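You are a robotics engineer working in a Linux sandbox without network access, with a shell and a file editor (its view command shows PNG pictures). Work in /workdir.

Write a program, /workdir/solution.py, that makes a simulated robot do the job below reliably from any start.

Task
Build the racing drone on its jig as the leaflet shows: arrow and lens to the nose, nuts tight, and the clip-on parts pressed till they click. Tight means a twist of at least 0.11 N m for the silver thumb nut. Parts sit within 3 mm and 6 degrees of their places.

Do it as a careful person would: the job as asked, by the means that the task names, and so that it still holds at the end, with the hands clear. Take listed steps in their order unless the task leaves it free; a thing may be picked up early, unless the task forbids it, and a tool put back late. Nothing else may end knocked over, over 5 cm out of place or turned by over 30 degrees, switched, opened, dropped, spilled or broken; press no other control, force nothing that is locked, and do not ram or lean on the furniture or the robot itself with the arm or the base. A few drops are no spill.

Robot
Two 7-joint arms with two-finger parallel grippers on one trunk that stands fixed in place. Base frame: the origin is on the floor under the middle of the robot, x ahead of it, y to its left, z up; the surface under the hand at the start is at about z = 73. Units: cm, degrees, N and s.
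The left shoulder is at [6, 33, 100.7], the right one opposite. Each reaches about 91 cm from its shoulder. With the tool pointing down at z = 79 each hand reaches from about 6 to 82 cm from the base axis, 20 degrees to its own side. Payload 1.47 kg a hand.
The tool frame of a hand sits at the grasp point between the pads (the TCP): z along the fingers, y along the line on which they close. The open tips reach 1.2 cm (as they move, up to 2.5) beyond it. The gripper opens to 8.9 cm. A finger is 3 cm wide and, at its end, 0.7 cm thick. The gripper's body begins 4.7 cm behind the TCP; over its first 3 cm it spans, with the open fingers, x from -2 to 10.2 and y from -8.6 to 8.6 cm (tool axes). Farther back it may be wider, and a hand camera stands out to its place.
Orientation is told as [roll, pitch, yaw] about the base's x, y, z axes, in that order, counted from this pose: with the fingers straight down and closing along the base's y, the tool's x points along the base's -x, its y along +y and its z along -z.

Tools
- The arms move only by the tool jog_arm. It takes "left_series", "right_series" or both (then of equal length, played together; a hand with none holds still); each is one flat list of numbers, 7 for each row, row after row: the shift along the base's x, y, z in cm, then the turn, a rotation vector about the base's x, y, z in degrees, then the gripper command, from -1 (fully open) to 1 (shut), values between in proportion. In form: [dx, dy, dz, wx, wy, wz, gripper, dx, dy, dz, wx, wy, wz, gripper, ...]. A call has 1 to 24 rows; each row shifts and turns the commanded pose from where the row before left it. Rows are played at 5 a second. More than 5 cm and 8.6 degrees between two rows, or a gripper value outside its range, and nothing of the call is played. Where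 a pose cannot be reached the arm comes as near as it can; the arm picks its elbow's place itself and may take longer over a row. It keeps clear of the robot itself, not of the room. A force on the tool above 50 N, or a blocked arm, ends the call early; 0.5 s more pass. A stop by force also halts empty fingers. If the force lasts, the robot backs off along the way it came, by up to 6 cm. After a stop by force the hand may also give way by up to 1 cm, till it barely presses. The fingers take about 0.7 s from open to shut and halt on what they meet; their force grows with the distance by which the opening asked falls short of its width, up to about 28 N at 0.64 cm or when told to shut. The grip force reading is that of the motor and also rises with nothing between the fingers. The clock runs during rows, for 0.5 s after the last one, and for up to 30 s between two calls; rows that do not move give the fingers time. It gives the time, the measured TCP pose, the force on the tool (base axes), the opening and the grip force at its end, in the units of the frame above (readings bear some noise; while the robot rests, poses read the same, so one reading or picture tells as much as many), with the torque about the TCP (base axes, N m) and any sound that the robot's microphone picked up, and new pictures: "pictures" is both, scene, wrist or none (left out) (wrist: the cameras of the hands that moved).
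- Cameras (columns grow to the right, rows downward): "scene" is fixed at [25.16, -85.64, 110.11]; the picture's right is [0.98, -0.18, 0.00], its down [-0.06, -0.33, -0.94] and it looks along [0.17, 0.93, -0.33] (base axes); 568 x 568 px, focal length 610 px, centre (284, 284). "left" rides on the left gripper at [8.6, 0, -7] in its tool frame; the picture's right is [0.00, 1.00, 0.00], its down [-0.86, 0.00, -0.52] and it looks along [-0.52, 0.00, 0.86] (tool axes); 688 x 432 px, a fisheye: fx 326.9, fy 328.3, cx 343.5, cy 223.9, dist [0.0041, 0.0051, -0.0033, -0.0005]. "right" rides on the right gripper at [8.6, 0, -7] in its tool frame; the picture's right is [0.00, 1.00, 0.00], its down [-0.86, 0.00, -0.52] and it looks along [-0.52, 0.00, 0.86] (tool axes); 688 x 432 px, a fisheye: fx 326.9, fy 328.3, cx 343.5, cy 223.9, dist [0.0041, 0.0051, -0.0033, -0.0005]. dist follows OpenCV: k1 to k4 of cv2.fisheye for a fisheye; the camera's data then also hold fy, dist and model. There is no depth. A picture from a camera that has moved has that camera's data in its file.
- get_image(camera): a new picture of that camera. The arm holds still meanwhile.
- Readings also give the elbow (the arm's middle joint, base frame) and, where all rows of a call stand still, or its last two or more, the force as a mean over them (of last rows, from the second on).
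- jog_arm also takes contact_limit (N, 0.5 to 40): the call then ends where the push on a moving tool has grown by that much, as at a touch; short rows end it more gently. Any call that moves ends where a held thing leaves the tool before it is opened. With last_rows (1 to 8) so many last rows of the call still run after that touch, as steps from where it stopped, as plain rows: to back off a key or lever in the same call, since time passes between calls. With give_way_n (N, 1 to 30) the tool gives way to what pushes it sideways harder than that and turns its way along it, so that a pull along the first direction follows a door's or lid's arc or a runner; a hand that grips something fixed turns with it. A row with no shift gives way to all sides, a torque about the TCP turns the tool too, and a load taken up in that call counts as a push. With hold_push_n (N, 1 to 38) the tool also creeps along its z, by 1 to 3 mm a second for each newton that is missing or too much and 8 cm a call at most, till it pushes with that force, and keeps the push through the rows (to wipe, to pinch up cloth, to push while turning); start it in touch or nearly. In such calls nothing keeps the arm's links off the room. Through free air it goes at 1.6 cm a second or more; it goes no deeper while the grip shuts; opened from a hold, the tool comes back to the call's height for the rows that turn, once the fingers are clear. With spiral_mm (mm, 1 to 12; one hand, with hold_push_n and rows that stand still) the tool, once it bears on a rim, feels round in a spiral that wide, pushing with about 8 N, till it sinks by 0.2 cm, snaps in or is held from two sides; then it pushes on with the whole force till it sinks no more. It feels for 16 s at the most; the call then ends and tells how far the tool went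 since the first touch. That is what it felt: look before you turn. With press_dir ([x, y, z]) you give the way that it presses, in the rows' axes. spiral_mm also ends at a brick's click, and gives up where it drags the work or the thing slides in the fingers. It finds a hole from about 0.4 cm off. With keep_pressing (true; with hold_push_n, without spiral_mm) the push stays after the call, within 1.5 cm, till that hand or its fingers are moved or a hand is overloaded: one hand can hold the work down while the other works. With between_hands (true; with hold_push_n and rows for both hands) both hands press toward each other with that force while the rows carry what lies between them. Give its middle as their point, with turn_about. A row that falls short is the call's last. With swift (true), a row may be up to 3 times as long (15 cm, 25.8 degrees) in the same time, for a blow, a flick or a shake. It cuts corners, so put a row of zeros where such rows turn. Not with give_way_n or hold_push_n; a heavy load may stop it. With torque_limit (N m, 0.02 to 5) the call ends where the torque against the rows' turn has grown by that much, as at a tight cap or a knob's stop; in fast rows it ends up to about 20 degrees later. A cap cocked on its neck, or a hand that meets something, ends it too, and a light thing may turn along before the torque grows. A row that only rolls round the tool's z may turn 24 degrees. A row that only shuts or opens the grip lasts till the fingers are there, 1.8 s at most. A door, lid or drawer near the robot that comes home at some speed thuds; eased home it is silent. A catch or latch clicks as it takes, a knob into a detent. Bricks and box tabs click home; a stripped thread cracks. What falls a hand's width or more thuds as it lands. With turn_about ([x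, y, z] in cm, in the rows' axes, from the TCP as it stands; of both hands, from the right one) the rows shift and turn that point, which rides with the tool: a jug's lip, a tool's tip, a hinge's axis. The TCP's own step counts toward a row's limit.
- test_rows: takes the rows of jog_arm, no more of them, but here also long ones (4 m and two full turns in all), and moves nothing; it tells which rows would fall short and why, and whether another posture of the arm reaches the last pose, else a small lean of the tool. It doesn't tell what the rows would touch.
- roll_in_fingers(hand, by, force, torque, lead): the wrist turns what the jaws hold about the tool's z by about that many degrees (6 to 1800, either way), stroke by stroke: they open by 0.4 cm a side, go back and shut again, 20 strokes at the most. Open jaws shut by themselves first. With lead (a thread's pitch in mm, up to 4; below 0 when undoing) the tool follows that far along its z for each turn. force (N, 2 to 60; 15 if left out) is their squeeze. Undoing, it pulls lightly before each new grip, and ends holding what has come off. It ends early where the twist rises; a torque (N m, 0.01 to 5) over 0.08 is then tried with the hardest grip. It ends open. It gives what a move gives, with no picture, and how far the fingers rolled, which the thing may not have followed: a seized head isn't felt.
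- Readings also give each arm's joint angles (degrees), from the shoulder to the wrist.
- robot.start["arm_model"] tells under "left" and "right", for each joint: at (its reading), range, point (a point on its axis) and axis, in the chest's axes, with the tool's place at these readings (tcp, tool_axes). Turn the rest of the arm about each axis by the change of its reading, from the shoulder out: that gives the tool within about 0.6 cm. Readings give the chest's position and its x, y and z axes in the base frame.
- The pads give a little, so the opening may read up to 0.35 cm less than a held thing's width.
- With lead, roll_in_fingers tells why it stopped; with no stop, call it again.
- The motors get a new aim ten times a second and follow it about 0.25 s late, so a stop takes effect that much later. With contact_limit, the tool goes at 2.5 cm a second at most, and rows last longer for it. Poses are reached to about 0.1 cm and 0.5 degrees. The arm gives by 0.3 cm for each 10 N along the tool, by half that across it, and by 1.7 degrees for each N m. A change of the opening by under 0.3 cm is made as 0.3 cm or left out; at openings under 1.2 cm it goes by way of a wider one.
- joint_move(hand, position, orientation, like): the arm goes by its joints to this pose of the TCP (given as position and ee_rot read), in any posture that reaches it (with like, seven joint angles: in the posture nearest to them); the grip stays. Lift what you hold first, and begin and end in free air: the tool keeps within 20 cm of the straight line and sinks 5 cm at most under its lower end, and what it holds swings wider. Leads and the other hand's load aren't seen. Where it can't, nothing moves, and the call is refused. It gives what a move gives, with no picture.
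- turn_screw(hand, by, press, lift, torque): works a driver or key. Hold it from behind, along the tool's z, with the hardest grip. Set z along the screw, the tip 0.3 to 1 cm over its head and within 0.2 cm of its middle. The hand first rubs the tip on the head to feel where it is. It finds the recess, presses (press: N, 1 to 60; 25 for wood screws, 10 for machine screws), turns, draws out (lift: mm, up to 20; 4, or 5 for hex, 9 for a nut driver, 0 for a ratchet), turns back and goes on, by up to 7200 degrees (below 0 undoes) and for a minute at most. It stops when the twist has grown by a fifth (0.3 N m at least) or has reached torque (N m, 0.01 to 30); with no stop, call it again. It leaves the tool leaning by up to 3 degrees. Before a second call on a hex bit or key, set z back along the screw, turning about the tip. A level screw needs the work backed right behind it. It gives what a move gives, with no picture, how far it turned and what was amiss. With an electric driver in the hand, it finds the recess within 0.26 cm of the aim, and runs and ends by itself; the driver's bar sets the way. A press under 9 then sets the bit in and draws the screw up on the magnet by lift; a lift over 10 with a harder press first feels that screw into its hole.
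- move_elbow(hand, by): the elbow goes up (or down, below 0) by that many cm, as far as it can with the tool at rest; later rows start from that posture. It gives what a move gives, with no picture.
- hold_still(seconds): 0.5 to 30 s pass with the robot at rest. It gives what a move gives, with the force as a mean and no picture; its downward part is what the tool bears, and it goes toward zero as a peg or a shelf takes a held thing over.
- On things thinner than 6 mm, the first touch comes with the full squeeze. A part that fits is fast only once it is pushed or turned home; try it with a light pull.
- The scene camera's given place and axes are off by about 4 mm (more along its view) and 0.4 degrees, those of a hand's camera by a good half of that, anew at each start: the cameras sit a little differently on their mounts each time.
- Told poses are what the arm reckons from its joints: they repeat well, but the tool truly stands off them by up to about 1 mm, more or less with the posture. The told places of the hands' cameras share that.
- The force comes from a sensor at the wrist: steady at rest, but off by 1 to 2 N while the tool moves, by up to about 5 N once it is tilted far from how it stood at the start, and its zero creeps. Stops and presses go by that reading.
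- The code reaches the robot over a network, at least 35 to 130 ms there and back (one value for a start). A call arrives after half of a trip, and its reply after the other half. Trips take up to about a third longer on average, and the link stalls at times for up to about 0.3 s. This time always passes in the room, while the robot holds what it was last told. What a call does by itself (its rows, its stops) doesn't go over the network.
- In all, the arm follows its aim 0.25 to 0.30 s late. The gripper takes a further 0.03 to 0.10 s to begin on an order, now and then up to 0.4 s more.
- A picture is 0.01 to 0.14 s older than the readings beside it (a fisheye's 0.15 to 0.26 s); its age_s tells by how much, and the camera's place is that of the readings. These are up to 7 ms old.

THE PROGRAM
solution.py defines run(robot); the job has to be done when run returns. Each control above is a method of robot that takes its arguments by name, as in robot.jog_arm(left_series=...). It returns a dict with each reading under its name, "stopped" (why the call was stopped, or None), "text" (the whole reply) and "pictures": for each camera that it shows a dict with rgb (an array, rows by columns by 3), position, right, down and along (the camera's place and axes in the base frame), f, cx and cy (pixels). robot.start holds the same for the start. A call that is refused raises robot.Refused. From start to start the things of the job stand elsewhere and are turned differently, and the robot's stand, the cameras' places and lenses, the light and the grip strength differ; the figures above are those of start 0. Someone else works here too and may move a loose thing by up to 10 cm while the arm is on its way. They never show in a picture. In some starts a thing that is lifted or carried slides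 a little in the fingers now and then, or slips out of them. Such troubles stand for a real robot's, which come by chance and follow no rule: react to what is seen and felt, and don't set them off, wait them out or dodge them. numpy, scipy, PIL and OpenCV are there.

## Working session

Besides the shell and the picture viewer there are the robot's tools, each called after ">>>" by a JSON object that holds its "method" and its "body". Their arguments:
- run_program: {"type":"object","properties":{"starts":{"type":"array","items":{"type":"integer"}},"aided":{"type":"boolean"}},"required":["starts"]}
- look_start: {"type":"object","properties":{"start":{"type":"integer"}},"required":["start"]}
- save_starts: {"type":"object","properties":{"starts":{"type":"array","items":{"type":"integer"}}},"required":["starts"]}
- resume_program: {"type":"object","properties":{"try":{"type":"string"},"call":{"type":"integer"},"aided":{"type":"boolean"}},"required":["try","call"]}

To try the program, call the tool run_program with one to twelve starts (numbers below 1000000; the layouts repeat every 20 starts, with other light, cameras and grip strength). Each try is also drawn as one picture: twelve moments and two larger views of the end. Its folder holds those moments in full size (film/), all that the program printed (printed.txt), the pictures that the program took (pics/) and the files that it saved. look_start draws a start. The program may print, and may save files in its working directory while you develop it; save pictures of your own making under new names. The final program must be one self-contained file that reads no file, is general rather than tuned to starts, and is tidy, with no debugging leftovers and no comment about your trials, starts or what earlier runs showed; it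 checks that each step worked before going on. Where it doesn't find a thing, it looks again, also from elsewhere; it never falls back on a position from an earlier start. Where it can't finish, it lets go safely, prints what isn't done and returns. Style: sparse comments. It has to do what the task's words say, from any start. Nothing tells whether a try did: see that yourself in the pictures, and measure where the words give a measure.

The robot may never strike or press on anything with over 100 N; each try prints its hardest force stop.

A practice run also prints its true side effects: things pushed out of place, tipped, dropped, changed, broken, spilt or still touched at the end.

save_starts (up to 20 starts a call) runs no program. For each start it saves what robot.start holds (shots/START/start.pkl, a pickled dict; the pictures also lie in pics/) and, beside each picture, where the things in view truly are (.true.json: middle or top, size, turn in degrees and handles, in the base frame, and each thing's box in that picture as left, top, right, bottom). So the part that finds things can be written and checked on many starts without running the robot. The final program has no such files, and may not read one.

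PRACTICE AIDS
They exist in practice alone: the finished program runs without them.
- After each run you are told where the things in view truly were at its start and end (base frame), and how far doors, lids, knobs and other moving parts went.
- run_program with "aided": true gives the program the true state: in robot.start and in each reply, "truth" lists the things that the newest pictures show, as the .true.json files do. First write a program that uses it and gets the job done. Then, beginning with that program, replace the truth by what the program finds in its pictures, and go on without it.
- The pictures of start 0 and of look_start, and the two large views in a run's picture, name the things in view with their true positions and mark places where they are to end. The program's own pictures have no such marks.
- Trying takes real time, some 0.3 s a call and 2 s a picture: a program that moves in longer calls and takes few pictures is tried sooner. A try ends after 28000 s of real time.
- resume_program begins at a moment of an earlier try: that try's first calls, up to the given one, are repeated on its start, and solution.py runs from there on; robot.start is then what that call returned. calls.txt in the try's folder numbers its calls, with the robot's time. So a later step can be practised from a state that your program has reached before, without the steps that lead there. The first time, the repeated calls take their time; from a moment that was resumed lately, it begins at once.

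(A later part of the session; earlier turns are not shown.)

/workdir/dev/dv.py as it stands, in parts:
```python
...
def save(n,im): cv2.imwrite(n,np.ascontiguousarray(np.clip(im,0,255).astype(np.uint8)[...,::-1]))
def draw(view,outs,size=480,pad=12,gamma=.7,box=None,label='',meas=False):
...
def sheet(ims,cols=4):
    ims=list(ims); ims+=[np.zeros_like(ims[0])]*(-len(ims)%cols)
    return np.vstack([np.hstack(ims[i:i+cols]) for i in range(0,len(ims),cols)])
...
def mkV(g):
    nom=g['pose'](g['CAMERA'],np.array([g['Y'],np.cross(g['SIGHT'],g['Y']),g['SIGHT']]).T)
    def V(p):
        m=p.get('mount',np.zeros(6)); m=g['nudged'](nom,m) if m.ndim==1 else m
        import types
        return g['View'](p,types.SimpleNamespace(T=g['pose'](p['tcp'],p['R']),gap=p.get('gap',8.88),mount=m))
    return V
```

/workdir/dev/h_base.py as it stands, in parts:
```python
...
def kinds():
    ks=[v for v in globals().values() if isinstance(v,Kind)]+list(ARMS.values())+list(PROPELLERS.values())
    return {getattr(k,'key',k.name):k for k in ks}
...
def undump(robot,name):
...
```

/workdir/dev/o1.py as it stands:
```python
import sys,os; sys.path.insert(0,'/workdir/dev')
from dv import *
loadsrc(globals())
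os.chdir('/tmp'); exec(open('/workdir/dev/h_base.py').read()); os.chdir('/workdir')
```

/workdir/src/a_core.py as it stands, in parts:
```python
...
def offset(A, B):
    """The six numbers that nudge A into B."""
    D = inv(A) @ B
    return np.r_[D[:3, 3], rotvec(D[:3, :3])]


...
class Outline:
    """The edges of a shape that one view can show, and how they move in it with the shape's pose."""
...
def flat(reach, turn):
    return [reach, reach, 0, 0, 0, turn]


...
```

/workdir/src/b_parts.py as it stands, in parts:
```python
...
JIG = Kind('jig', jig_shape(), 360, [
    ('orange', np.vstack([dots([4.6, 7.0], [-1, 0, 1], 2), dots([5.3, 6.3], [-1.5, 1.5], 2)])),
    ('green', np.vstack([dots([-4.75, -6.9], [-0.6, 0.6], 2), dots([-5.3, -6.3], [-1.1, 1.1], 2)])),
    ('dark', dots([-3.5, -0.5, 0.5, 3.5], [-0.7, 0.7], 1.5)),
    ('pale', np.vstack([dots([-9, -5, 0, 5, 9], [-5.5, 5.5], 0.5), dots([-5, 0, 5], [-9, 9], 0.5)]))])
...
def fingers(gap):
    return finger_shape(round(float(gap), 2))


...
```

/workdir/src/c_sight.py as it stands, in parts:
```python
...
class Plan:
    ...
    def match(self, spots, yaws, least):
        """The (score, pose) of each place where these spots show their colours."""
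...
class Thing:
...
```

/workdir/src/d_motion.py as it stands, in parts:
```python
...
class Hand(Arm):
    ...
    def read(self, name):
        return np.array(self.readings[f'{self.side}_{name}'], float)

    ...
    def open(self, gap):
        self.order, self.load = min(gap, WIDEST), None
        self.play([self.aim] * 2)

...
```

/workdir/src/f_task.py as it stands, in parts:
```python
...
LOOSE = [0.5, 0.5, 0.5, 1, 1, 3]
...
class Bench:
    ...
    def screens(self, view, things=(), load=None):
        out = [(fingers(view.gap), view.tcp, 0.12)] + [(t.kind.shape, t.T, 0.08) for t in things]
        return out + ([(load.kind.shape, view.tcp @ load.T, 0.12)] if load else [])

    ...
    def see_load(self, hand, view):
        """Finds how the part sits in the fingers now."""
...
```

```bash
cd /workdir; sed -n '/STATE s7/,$p' runs/016_start1/log.txt | grep -v '^#' | cut -c1-170 | head -16; cat > dev/v1.py <<'E'
exec(open('/workdir/dev/o1.py').read())
run,state,idx=sys.argv[1],sys.argv[2],[int(a) for a in sys.argv[3:]]
b=undump(None,f'runs/{run}/{state}.pkl'); P=pickle.load(open(f'runs/{run}/pics.pkl','rb')); K=kinds(); ims=[]
for i in idx:
    p=P[i]; v=mkV(globals())(p); hand=[h for h in b.hands if h.side==p['hand']][0]
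    load=Thing(K[p['load'][0]],p['load'][1]); hand.load=load; hand.width=p['gap']
    b.see_load(hand,v)
    jig=b.match(JIG.shape, v, hand.jig, [0.12, 0.12, 0.08, 0.12, 0.12, 0.2], flat(0.2, 0), b.screens(v, b.built, hand.load))
    print(offset(hand.jig,jig.T),jig.support,np.sqrt(np.diag(jig.cov)))
    o=Outline(v,load.kind.shape,v.tcp@load.T,b.screens(v))
    ims+=[draw(v,jig.outlines,640,box=[[44,0],[644,432]]),draw(v,[o],640,pad=40)]
save('/tmp/v.png',sheet(ims,2))
E
python dev/v1.py 016_start1 s7 $(sed -n '/STATE s7/,$p' runs/016_start1/log.txt | grep ' pic ' | sed -n 2p | cut -d' ' -f3)
```

```text
186 left jog_arm {'left_series': 2} -> [53.53  8.15 88.3 ] [  0.4  -1.8 -89.4] F[-0.6 -0.4 -0.2] M[ 0.07 -0.08  0.01] gap 8.88 
187 left jog_arm {'left_series': 24} -> [41.79 16.02 90.91] [ 32.3   6.6 126.7] F[-1.8 -1.  -1.3] M[ 0.08 -0.14  0.07] gap 8.88 
188 left jog_arm {'left_series': 15} -> [35.44 20.28 88.81] [ 0.2 50.1 46.4] F[-1.9 -1.4 -2.1] M[0.   0.01 0.06] gap 8.88 
189 pic 47
190 left jog_arm {'left_series': 5} -> [35.17 20.15 79.81] [ 0.  50.1 46.1] F[-2.3 -1.2 -2. ] M[ 0.   -0.04  0.11] gap 2.36 
191 left jog_arm {'left_series': 14, 'contact_limit': 3} -> [35.21 20.12 75.8 ] [ 0.  50.1 46.1] F[-1.9 -1.1 -1.6] M[ 0.   -0.01  0.08] gap 2.36 stopped in row 11 (left h
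192 left jog_arm {'left_series': 2} -> [35.2  20.14 76.  ] [ 0.1 50.1 46.2] F[-2.2 -1.2 -2.1] M[-0.02 -0.02  0.1 ] gap 2.36 
193 left jog_arm {'left_series': 2} -> [35.27 20.14 75.98] [ 0.  50.1 46.2] F[-2.1 -1.3 -1.9] M[ 0.   -0.02  0.08] gap 1.52 
194 left jog_arm {'left_series': 24} -> [59.57  5.6  85.34] [  0.4 -41.9  89.8] F[1.9 1.3 1.9] M[-0.36  0.25  0.18] gap 1.52 
195 left jog_arm {'left_series': 3} -> [59.48  5.64 82.51] [  0.4 -41.9  89.7] F[1.8 1.4 2.3] M[-0.4   0.25  0.18] gap 1.48 
196 pic 48
197 left jog_arm {'left_series': 2} -> [59.37  5.78 81.05] [ -1.8 -41.6  92.7] F[1.7 1.4 2.5] M[-0.43  0.24  0.16] gap 1.48 
198 left jog_arm {'left_series': 2} -> [59.46  5.99 81.1 ] [ -2.4 -41.6  93.6] F[1.6 1.1 2.4] M[-0.39  0.22  0.15] gap 1.48 
199 left jog_arm {'left_series': 2} -> [59.32  6.01 81.06] [ -2.4 -41.6  93.6] F[1.5 1.3 2.4] M[-0.41  0.21  0.15] gap 1.48 
200 left jog_arm {'left_series': 11, 'contact_limit': 5} -> [59.37  5.99 80.74] [ -2.4 -41.6  93.6] F[1.8 1.6 2.8] M[-0.4   0.25  0.18] gap 1.48 stopped in row 7 (left ha
201 left jog_arm {'left_series': 3} -> [59.35  6.02 82.55] [ -2.4 -41.6  93.6] F[1.7 1.2 2.3] M[-0.37  0.24  0.15] gap 1.48 
[ 0.07 -0.29  0.08  0.02  0.08 -0.03] 0.6785963624476589 [0.01 0.04 0.02 0.1  0.08 0.12]
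```

View /tmp/v.png

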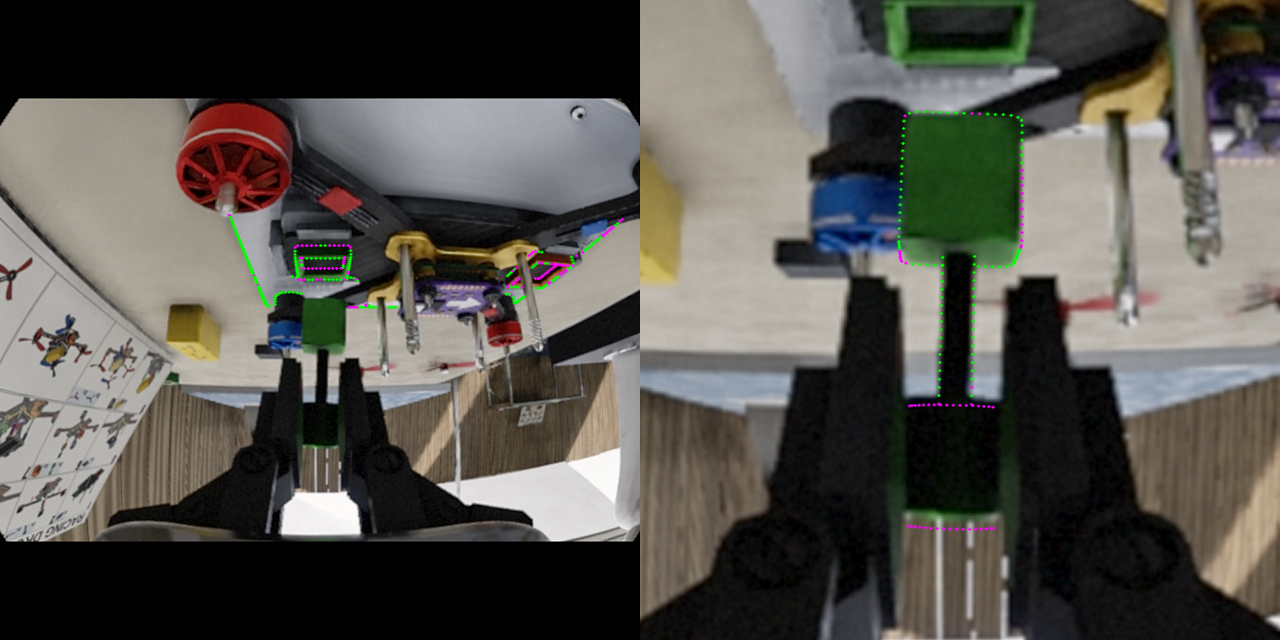

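```bash
cd /workdir; grep -B12 'STATE s7' runs/016_start1/log.txt | cut -c1-190
```

```text
179 pic 45
# load sup 0.63/244 [-0.01  0.    0.01  0.06  0.14  0.24] sup 0.76/242 [-0.22 -0.02  0.24 -0.08 -1.34 -0.18]
# jig sup 0.69/528 [ 0.01 -0.01 -0.03  0.04  0.03 -0.04]
180 left jog_arm {'left_series': 2} -> [53.56  8.1  80.36] [  0.3  -1.8 -89.9] F[-0.6 -0.5 -0.3] M[ 0.09 -0.07  0.01] gap 4.08 
# aligned [-0.04 -0.14  1.82 -0.14  0.08 -0.38]
181 left jog_arm {'left_series': 15, 'contact_limit': 5} -> [53.61  8.07 78.92] [  0.3  -1.8 -89.9] F[-0.7 -0.2  0.4] M[ 0.07 -0.05  0.01] gap 4.08 stopped in row 11 (left hand): TOUCH
# lowered [-0.09 -0.12  0.38 -0.14  0.08 -0.38] [-0.7 -0.2  0.4]
182 left jog_arm {'left_series': 2} -> [53.6   8.07 78.92] [  0.3  -1.8 -89.9] F[-0.7 -0.4  0.1] M[ 0.07 -0.08  0.01] gap 4.72 
183 left jog_arm {'left_series': 4} -> [53.55  8.13 85.83] [  0.3  -1.8 -89.9] F[-0.7 -0.2 -0.3] M[ 0.04 -0.09  0.01] gap 4.72 
184 left jog_arm {'left_series': 2} -> [53.56  8.12 85.84] [  0.3  -1.8 -89.4] F[-0.7 -0.3 -0.3] M[ 0.06 -0.08  0.01] gap 8.88 
185 pic 46
# check sup 0.73/324 [-0.03  0.12  0.03 -0.07 -0.   -0.18]
# STATE s7.pkl call 185
```

```bash
cd /workdir; sed -n '/STATE s0/,/STATE s7/p' runs/016_start1/log.txt | grep -e '^#' -e '^    ' -e left\ the | grep -v -e STATE -e '# jig' -e '# spot' | cut -c1-170 | tail -42
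```

```text
# touch 0.02 [ 0.04 -0.02 -0.02  0.1  -0.   -0.07]
# grip gap 1.44 [ 0.04  0.03  0.03  0.    0.   -0.07]
# load sup 0.56/174 [-0.04 -0.01  0.01  0.01 -0.27  0.04] sup 0.76/176 [-0.12 -0.01  0.3   0.    0.39  0.12]
# aligned [ 0.01 -0.06  5.66 -0.19 -0.02 -0.14]
# lowered [-0.11 -0.06  0.33 -0.19 -0.02 -0.14] [ 0.  -0.4  0. ]
# check sup 0.60/327 [-0.01 -0.06 -0.02 -0.06  0.03 -0.05]
# step clamp plate left 0
# touch 0.07 [-0.02  0.02 -0.07  0.    0.    0.08]
# grip gap 5.48 [ 0.02  0.04 -0.01  0.    0.    0.08]
# load sup 0.50/297 [ 0.16  0.08  0.07 -0.12  1.26  0.74] sup 0.89/294 [-0.12  0.05  0.38 -0.04  0.22  0.48]
# aligned [ 0.01  0.01  5.06 -0.1  -0.06  0.26]
# lowered [ 0.15  0.02  0.44 -0.2  -0.26  0.16] [ 2.7 -0.3  0. ]
# check sup 0.68/356 [-0.14 -0.    0.1   0.05 -0.24  0.36]
# step speed board right 0
# touch -0.04 [ 0.04 -0.04  0.04  0.    0.1  -0.15]
# grip gap 4.08 [ 0.03  0.03  0.02  0.   -0.1  -0.15]
# load sup 0.42/190 [-0.02 -0.04 -0.   -0.05 -0.02  0.03] sup 0.44/193 [-0.13 -0.04  0.17 -0.11  1.28 -0.19]
# aligned [ 0.04  0.01  2.63 -0.05  0.06 -0.2 ]
# lowered [-0.02  0.01  0.13 -0.05  0.06 -0.2 ] [-0.3 -0.1  0.8]
# check sup 0.32/277 [ 0.04  0.01  0.08 -0.05 -0.27  0.3 ]
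# step flight board left 0
# touch 0.04 [ 0.06 -0.03 -0.04  0.   -0.1   0.01]
# grip gap 4.08 [-0.01 -0.    0.01 -0.2   0.    0.01]
# load sup 0.46/253 [ 0.12  0.04  0.03 -0.04  0.18  0.28] sup 0.73/240 [-0.16  0.    0.34 -0.07  0.74  0.01]
# aligned [ 0.06  0.02  1.82 -0.31  0.03 -0.07]
# lowered [-0.03  0.05  1.62 -0.31  0.03 -0.07] [-0.4 -0.3  0.3]
# load sup 0.49/251 [-0.01  0.    0.02  0.01  0.25  0.23] sup 0.76/242 [-0.3  -0.04  0.33 -0.04  0.24 -0.25]
# aligned [ 0.04 -0.04  1.77 -0.07  0.01  0.19]
# lowered [-0.05 -0.01  1.58 -0.07  0.11  0.19] [-0.1 -0.2 -0.1]
# load sup 0.58/251 [-0.03 -0.01  0.02  0.01  0.56 -0.08] sup 0.76/243 [-0.29 -0.04  0.31 -0.03 -0.57 -0.33]
# aligned [ 0.16 -0.    1.78 -0.12  0.11 -0.34]
# lowered [ 0.11  0.01  1.57 -0.12  0.11 -0.24] [-0.6 -0.2  0.5]
# load sup 0.61/250 [-0.01 -0.    0.02  0.07  0.35 -0.13] sup 0.76/243 [-0.24 -0.03  0.27  0.03 -0.74 -0.28]
# aligned [-0.16  0.01  1.74 -0.07 -0.08 -0.09]
# lowered [-0.23  0.08  1.59 -0.07 -0.08 -0.19] [-0.7 -0.4 -0.2]
# load sup 0.65/248 [-0.02 -0.    0.02  0.09  0.22  0.05] sup 0.74/242 [-0.23 -0.02  0.25 -0.09 -1.15 -0.2 ]
# aligned [-0.04  0.17  1.79  0.    0.22 -0.24]
# lowered [-0.07  0.19  1.56  0.    0.12 -0.24] [-0.5 -0.3  0.4]
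# load sup 0.63/244 [-0.01  0.    0.01  0.06  0.14  0.24] sup 0.76/242 [-0.22 -0.02  0.24 -0.08 -1.34 -0.18]
# aligned [-0.04 -0.14  1.82 -0.14  0.08 -0.38]
# lowered [-0.09 -0.12  0.38 -0.14  0.08 -0.38] [-0.7 -0.2  0.4]
# check sup 0.73/324 [-0.03  0.12  0.03 -0.07 -0.   -0.18]
```

```bash
cd /workdir; sed -n '/STATE s0/,/STATE s4/p' runs/016_start1/log.txt | grep -e '^#' -e '^    ' -e left\ the | grep -v -e STATE -e '# spot' -e aligned | cut -c1-170 | head -32; grep -e '# cal' runs/016_start1/log.txt;  sed -n '/STATE s4/,/STATE s5/p' runs/016_start1/log.txt | cut -c1-150
```

```text
# step blue arm right 0
# touch 0.00 [-0.02  0.01 -0.   -0.2   0.   -0.07]
# grip gap 1.44 [-0.01 -0.01  0.02 -0.2  -0.1  -0.07]
# load sup 0.70/174 [-0.11  0.03  0.01 -0.01  0.17 -0.56] sup 0.69/175 [-0.17  0.02  0.09 -0.06 -0.2  -0.47]
# jig sup 0.68/578 [ 0.05  0.03 -0.02  0.   -0.02  0.05]
# lowered [-0.04  0.04 -0.01 -0.07  0.29 -0.05] [0.2 0.3 0.4]
# check sup 0.55/327 [-0.03  0.04 -0.12  0.22  0.41 -0.22]
# step red arm right 0
# touch 0.00 [ 0.02 -0.   -0.   -0.2  -0.    0.04]
# grip gap 1.44 [ 0.02  0.    0.03 -0.2   0.    0.04]
# load sup 0.81/179 [-0.05  0.02  0.01  0.01  0.27 -0.93] sup 0.81/178 [-0.08  0.02  0.05 -0.02  0.17 -0.92]
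# jig sup 0.69/505 [-0.04  0.04 -0.02  0.06 -0.08  0.06]
# lowered [ 0.02  0.04 -0.01 -0.11 -0.05  0.12] [ 0.3 -0.1  0.7]
# check sup 0.54/327 [ 0.    0.02 -0.09 -0.24  0.37 -0.05]
# step blue arm left 0
# touch 0.06 [-0.06 -0.08 -0.06  0.   -0.2   0.26]
# grip gap 1.44 [-0.05  0.08  0.05  0.    0.2   0.26]
# load sup 0.62/183 [-0.   -0.04  0.02 -0.01 -0.2  -0.68] sup 0.82/180 [-0.07 -0.05  0.29 -0.06  0.57 -0.51]
# jig sup 0.76/503 [-0.06 -0.1  -0.03  0.07 -0.02  0.07]
# lowered [ 0.02 -0.05  0.33  0.03 -0.26  0.21] [ 0.1 -0.1  0.4]
# check sup 0.61/327 [ 0.14 -0.02 -0.03  0.23  0.34 -0.47]
# step red arm left 0
# touch 0.02 [ 0.04 -0.02 -0.02  0.1  -0.   -0.07]
# grip gap 1.44 [ 0.04  0.03  0.03  0.    0.   -0.07]
# load sup 0.56/174 [-0.04 -0.01  0.01  0.01 -0.27  0.04] sup 0.76/176 [-0.12 -0.01  0.3   0.    0.39  0.12]
# jig sup 0.75/447 [ 0.07 -0.09 -0.04  0.09 -0.02  0.08]
# lowered [-0.11 -0.06  0.33 -0.19 -0.02 -0.14] [ 0.  -0.4  0. ]
# check sup 0.60/327 [-0.01 -0.06 -0.02 -0.06  0.03 -0.05]
# cal right 12 [ 0.    0.02 -0.11 -0.06 -0.03 -0.2 ] [53.51  7.97 73.06] 0.52
# cal left 11 [ 0.05 -0.03 -0.17 -0.23 -0.02 -0.02] [53.57  7.92 72.78] 1.17
# STATE s4.pkl call 113
# step clamp plate left 0
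114 left jog_arm {'left_series': 2} -> [48.39 13.17 88.2 ] [ -0.1   0.3 135. ] F[ 0.1 -0.4 -0.3] M[0.06 0.03 0.01] gap 8.88 
115 left joint_move {} -> [65.51 32.49 88.26] [   0.1   -0.1 -176.8] F[-0.1  0.   0.1] M[0.01 0.   0.01] gap 8.88 
116 pic 33
# spot clamp plate score 0.91 sup 0.85 [65.49 32.59 72.99] 3.1
117 left jog_arm {'left_series': 5} -> [65.49 32.57 79.21] [   0.    0. -177.] F[-0.2 -0.5  0.2] M[ 0.07 -0.02  0.01] gap 6.48 
118 left jog_arm {'left_series': 14, 'contact_limit': 3} -> [65.47 32.56 75.07] [   0.    0. -177.] F[0.  0.  0.2] M[0.01 0.   0.01] gap 6.48 stopped 
# touch 0.07 [-0.02  0.02 -0.07  0.    0.    0.08]
119 left jog_arm {'left_series': 2} -> [65.47 32.54 76.08] [   0.    0. -177.] F[ 0.  -0.1 -0.3] M[0.02 0.   0.  ] gap 6.48 
120 left jog_arm {'left_series': 2} -> [65.51 32.54 76.1 ] [   0.    0. -177.] F[ 0.  -0.2  1.9] M[ 0.04 -0.04  0.  ] gap 5.48 
# grip gap 5.48 [ 0.02  0.04 -0.01  0.    0.    0.08]
121 left jog_arm {'left_series': 16} -> [53.59  7.82 83.37] [  0.    0.  179.9] F[-0.3  0.  -0.6] M[ 0.01 -0.04  0.01] gap 5.48 
122 pic 34
# load sup 0.50/297 [ 0.16  0.08  0.07 -0.12  1.26  0.74] sup 0.89/294 [-0.12  0.05  0.38 -0.04  0.22  0.48]
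# jig sup 0.79/402 [ 0.06  0.02 -0.01  0.03  0.    0.02]
123 left jog_arm {'left_series': 2} -> [53.38  7.95 81.89] [   0.    -1.2 -179.1] F[-0.4  0.1 -0.1] M[-0.01 -0.05  0.02] gap 5.48 
# aligned [ 0.01  0.01  5.06 -0.1  -0.06  0.26]
124 left jog_arm {'left_series': 24, 'contact_limit': 5} -> [53.51  7.96 77.27] [   0.1   -1.  -179.2] F[ 2.7 -0.3  0. ] M[ 0.04 -0.1  -0.05] gap 5.48
# lowered [ 0.15  0.02  0.44 -0.2  -0.26  0.16] [ 2.7 -0.3  0. ]
125 left jog_arm {'left_series': 2} -> [53.42  7.94 77.27] [   0.1   -1.  -179.2] F[-0.2 -0.3 -0.1] M[ 0.05 -0.01  0.01] gap 6.08 
126 left jog_arm {'left_series': 5} -> [53.36  7.88 85.58] [   0.    -1.2 -179.2] F[ 0.2 -0.2  0.3] M[0.03 0.03 0.01] gap 6.08 
127 left jog_arm {'left_series': 2} -> [53.37  7.88 85.58] [   0.    -1.2 -179.2] F[ 0.1 -0.2  0.3] M[0.03 0.02 0.01] gap 8.88 
128 pic 35
# check sup 0.68/356 [-0.14 -0.    0.1   0.05 -0.24  0.36]
# STATE s5.pkl call 128
```

```bash
cd /workdir; cat > dev/c5.py <<'E'
exec(open('/workdir/dev/o1.py').read())
run=sys.argv[1]; side=sys.argv[2]
b=undump(None,f'runs/{run}/s0.pkl'); P=pickle.load(open(f'runs/{run}/pics.pkl','rb'))
hand=[h for h in b.hands if h.side==side][0]; other=[h for h in b.hands if h.side!=side][0]; ims=[]
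for i,p in enumerate(P[:26]):
    if p['hand']==side and p['tcp'][2]<95 and np.allclose(p['mount'],[q for q in P if q['hand']==side][0]['mount']):
        v=mkV(globals())(p)
        jig = b.match(JIG.shape, v, other.jig, LOOSE, flat(0.8, 2), b.screens(v))
        own = b.match(fingers(v.gap), v, v.tcp, [0.3] * 3 + [0.4] * 3, flat(0.5, 0))
        print(i,'jig %.2f'%jig.support,offset(other.jig,jig.T),'own %.2f'%own.support,offset(v.tcp,own.T),np.sqrt(np.diag(own.cov)))
        ims+=[draw(v,jig.outlines+own.outlines,520,box=[[100,0],[590,432]])]
save('/tmp/v.png',sheet(ims,3))
E
python dev/c5.py 016_start1 left
```

```text
15 jig 0.72 [-0.12  0.04 -0.47  0.21 -0.34 -0.04] own 0.48 [-0.11 -0.04  0.16  0.02 -0.08  0.06] [0.01 0.02 0.05 0.27 0.35 0.28]
16 jig 0.78 [-0.06  0.16 -0.45  0.4  -0.01  0.  ] own 0.37 [ 0.3  -0.24  0.14 -0.07  0.07 -0.11] [0.01 0.01 0.02 0.24 0.37 0.27]
17 jig 0.75 [-0.01 -0.   -0.43  0.32  0.3  -0.02] own 0.30 [ 0.31  0.15  0.12 -0.21  0.02  0.22] [0.02 0.02 0.03 0.26 0.38 0.28]
18 jig 0.74 [-0.3   0.08 -0.34  0.12 -0.1  -0.03] own 0.56 [-0.11 -0.03  0.14 -0.01 -0.01  0.11] [0.01 0.01 0.05 0.24 0.33 0.24]
19 jig 0.77 [-0.04 -0.05 -0.47  0.08  0.36 -0.1 ] own 0.52 [-0.11 -0.04  0.04  0.04 -0.01  0.05] [0.01 0.01 0.07 0.25 0.33 0.25]
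20 jig 0.74 [-0.05  0.1  -0.42 -0.14 -0.24 -0.09] own 0.55 [-0.1  -0.04  0.14  0.05  0.02  0.09] [0.01 0.01 0.04 0.23 0.34 0.24]
```

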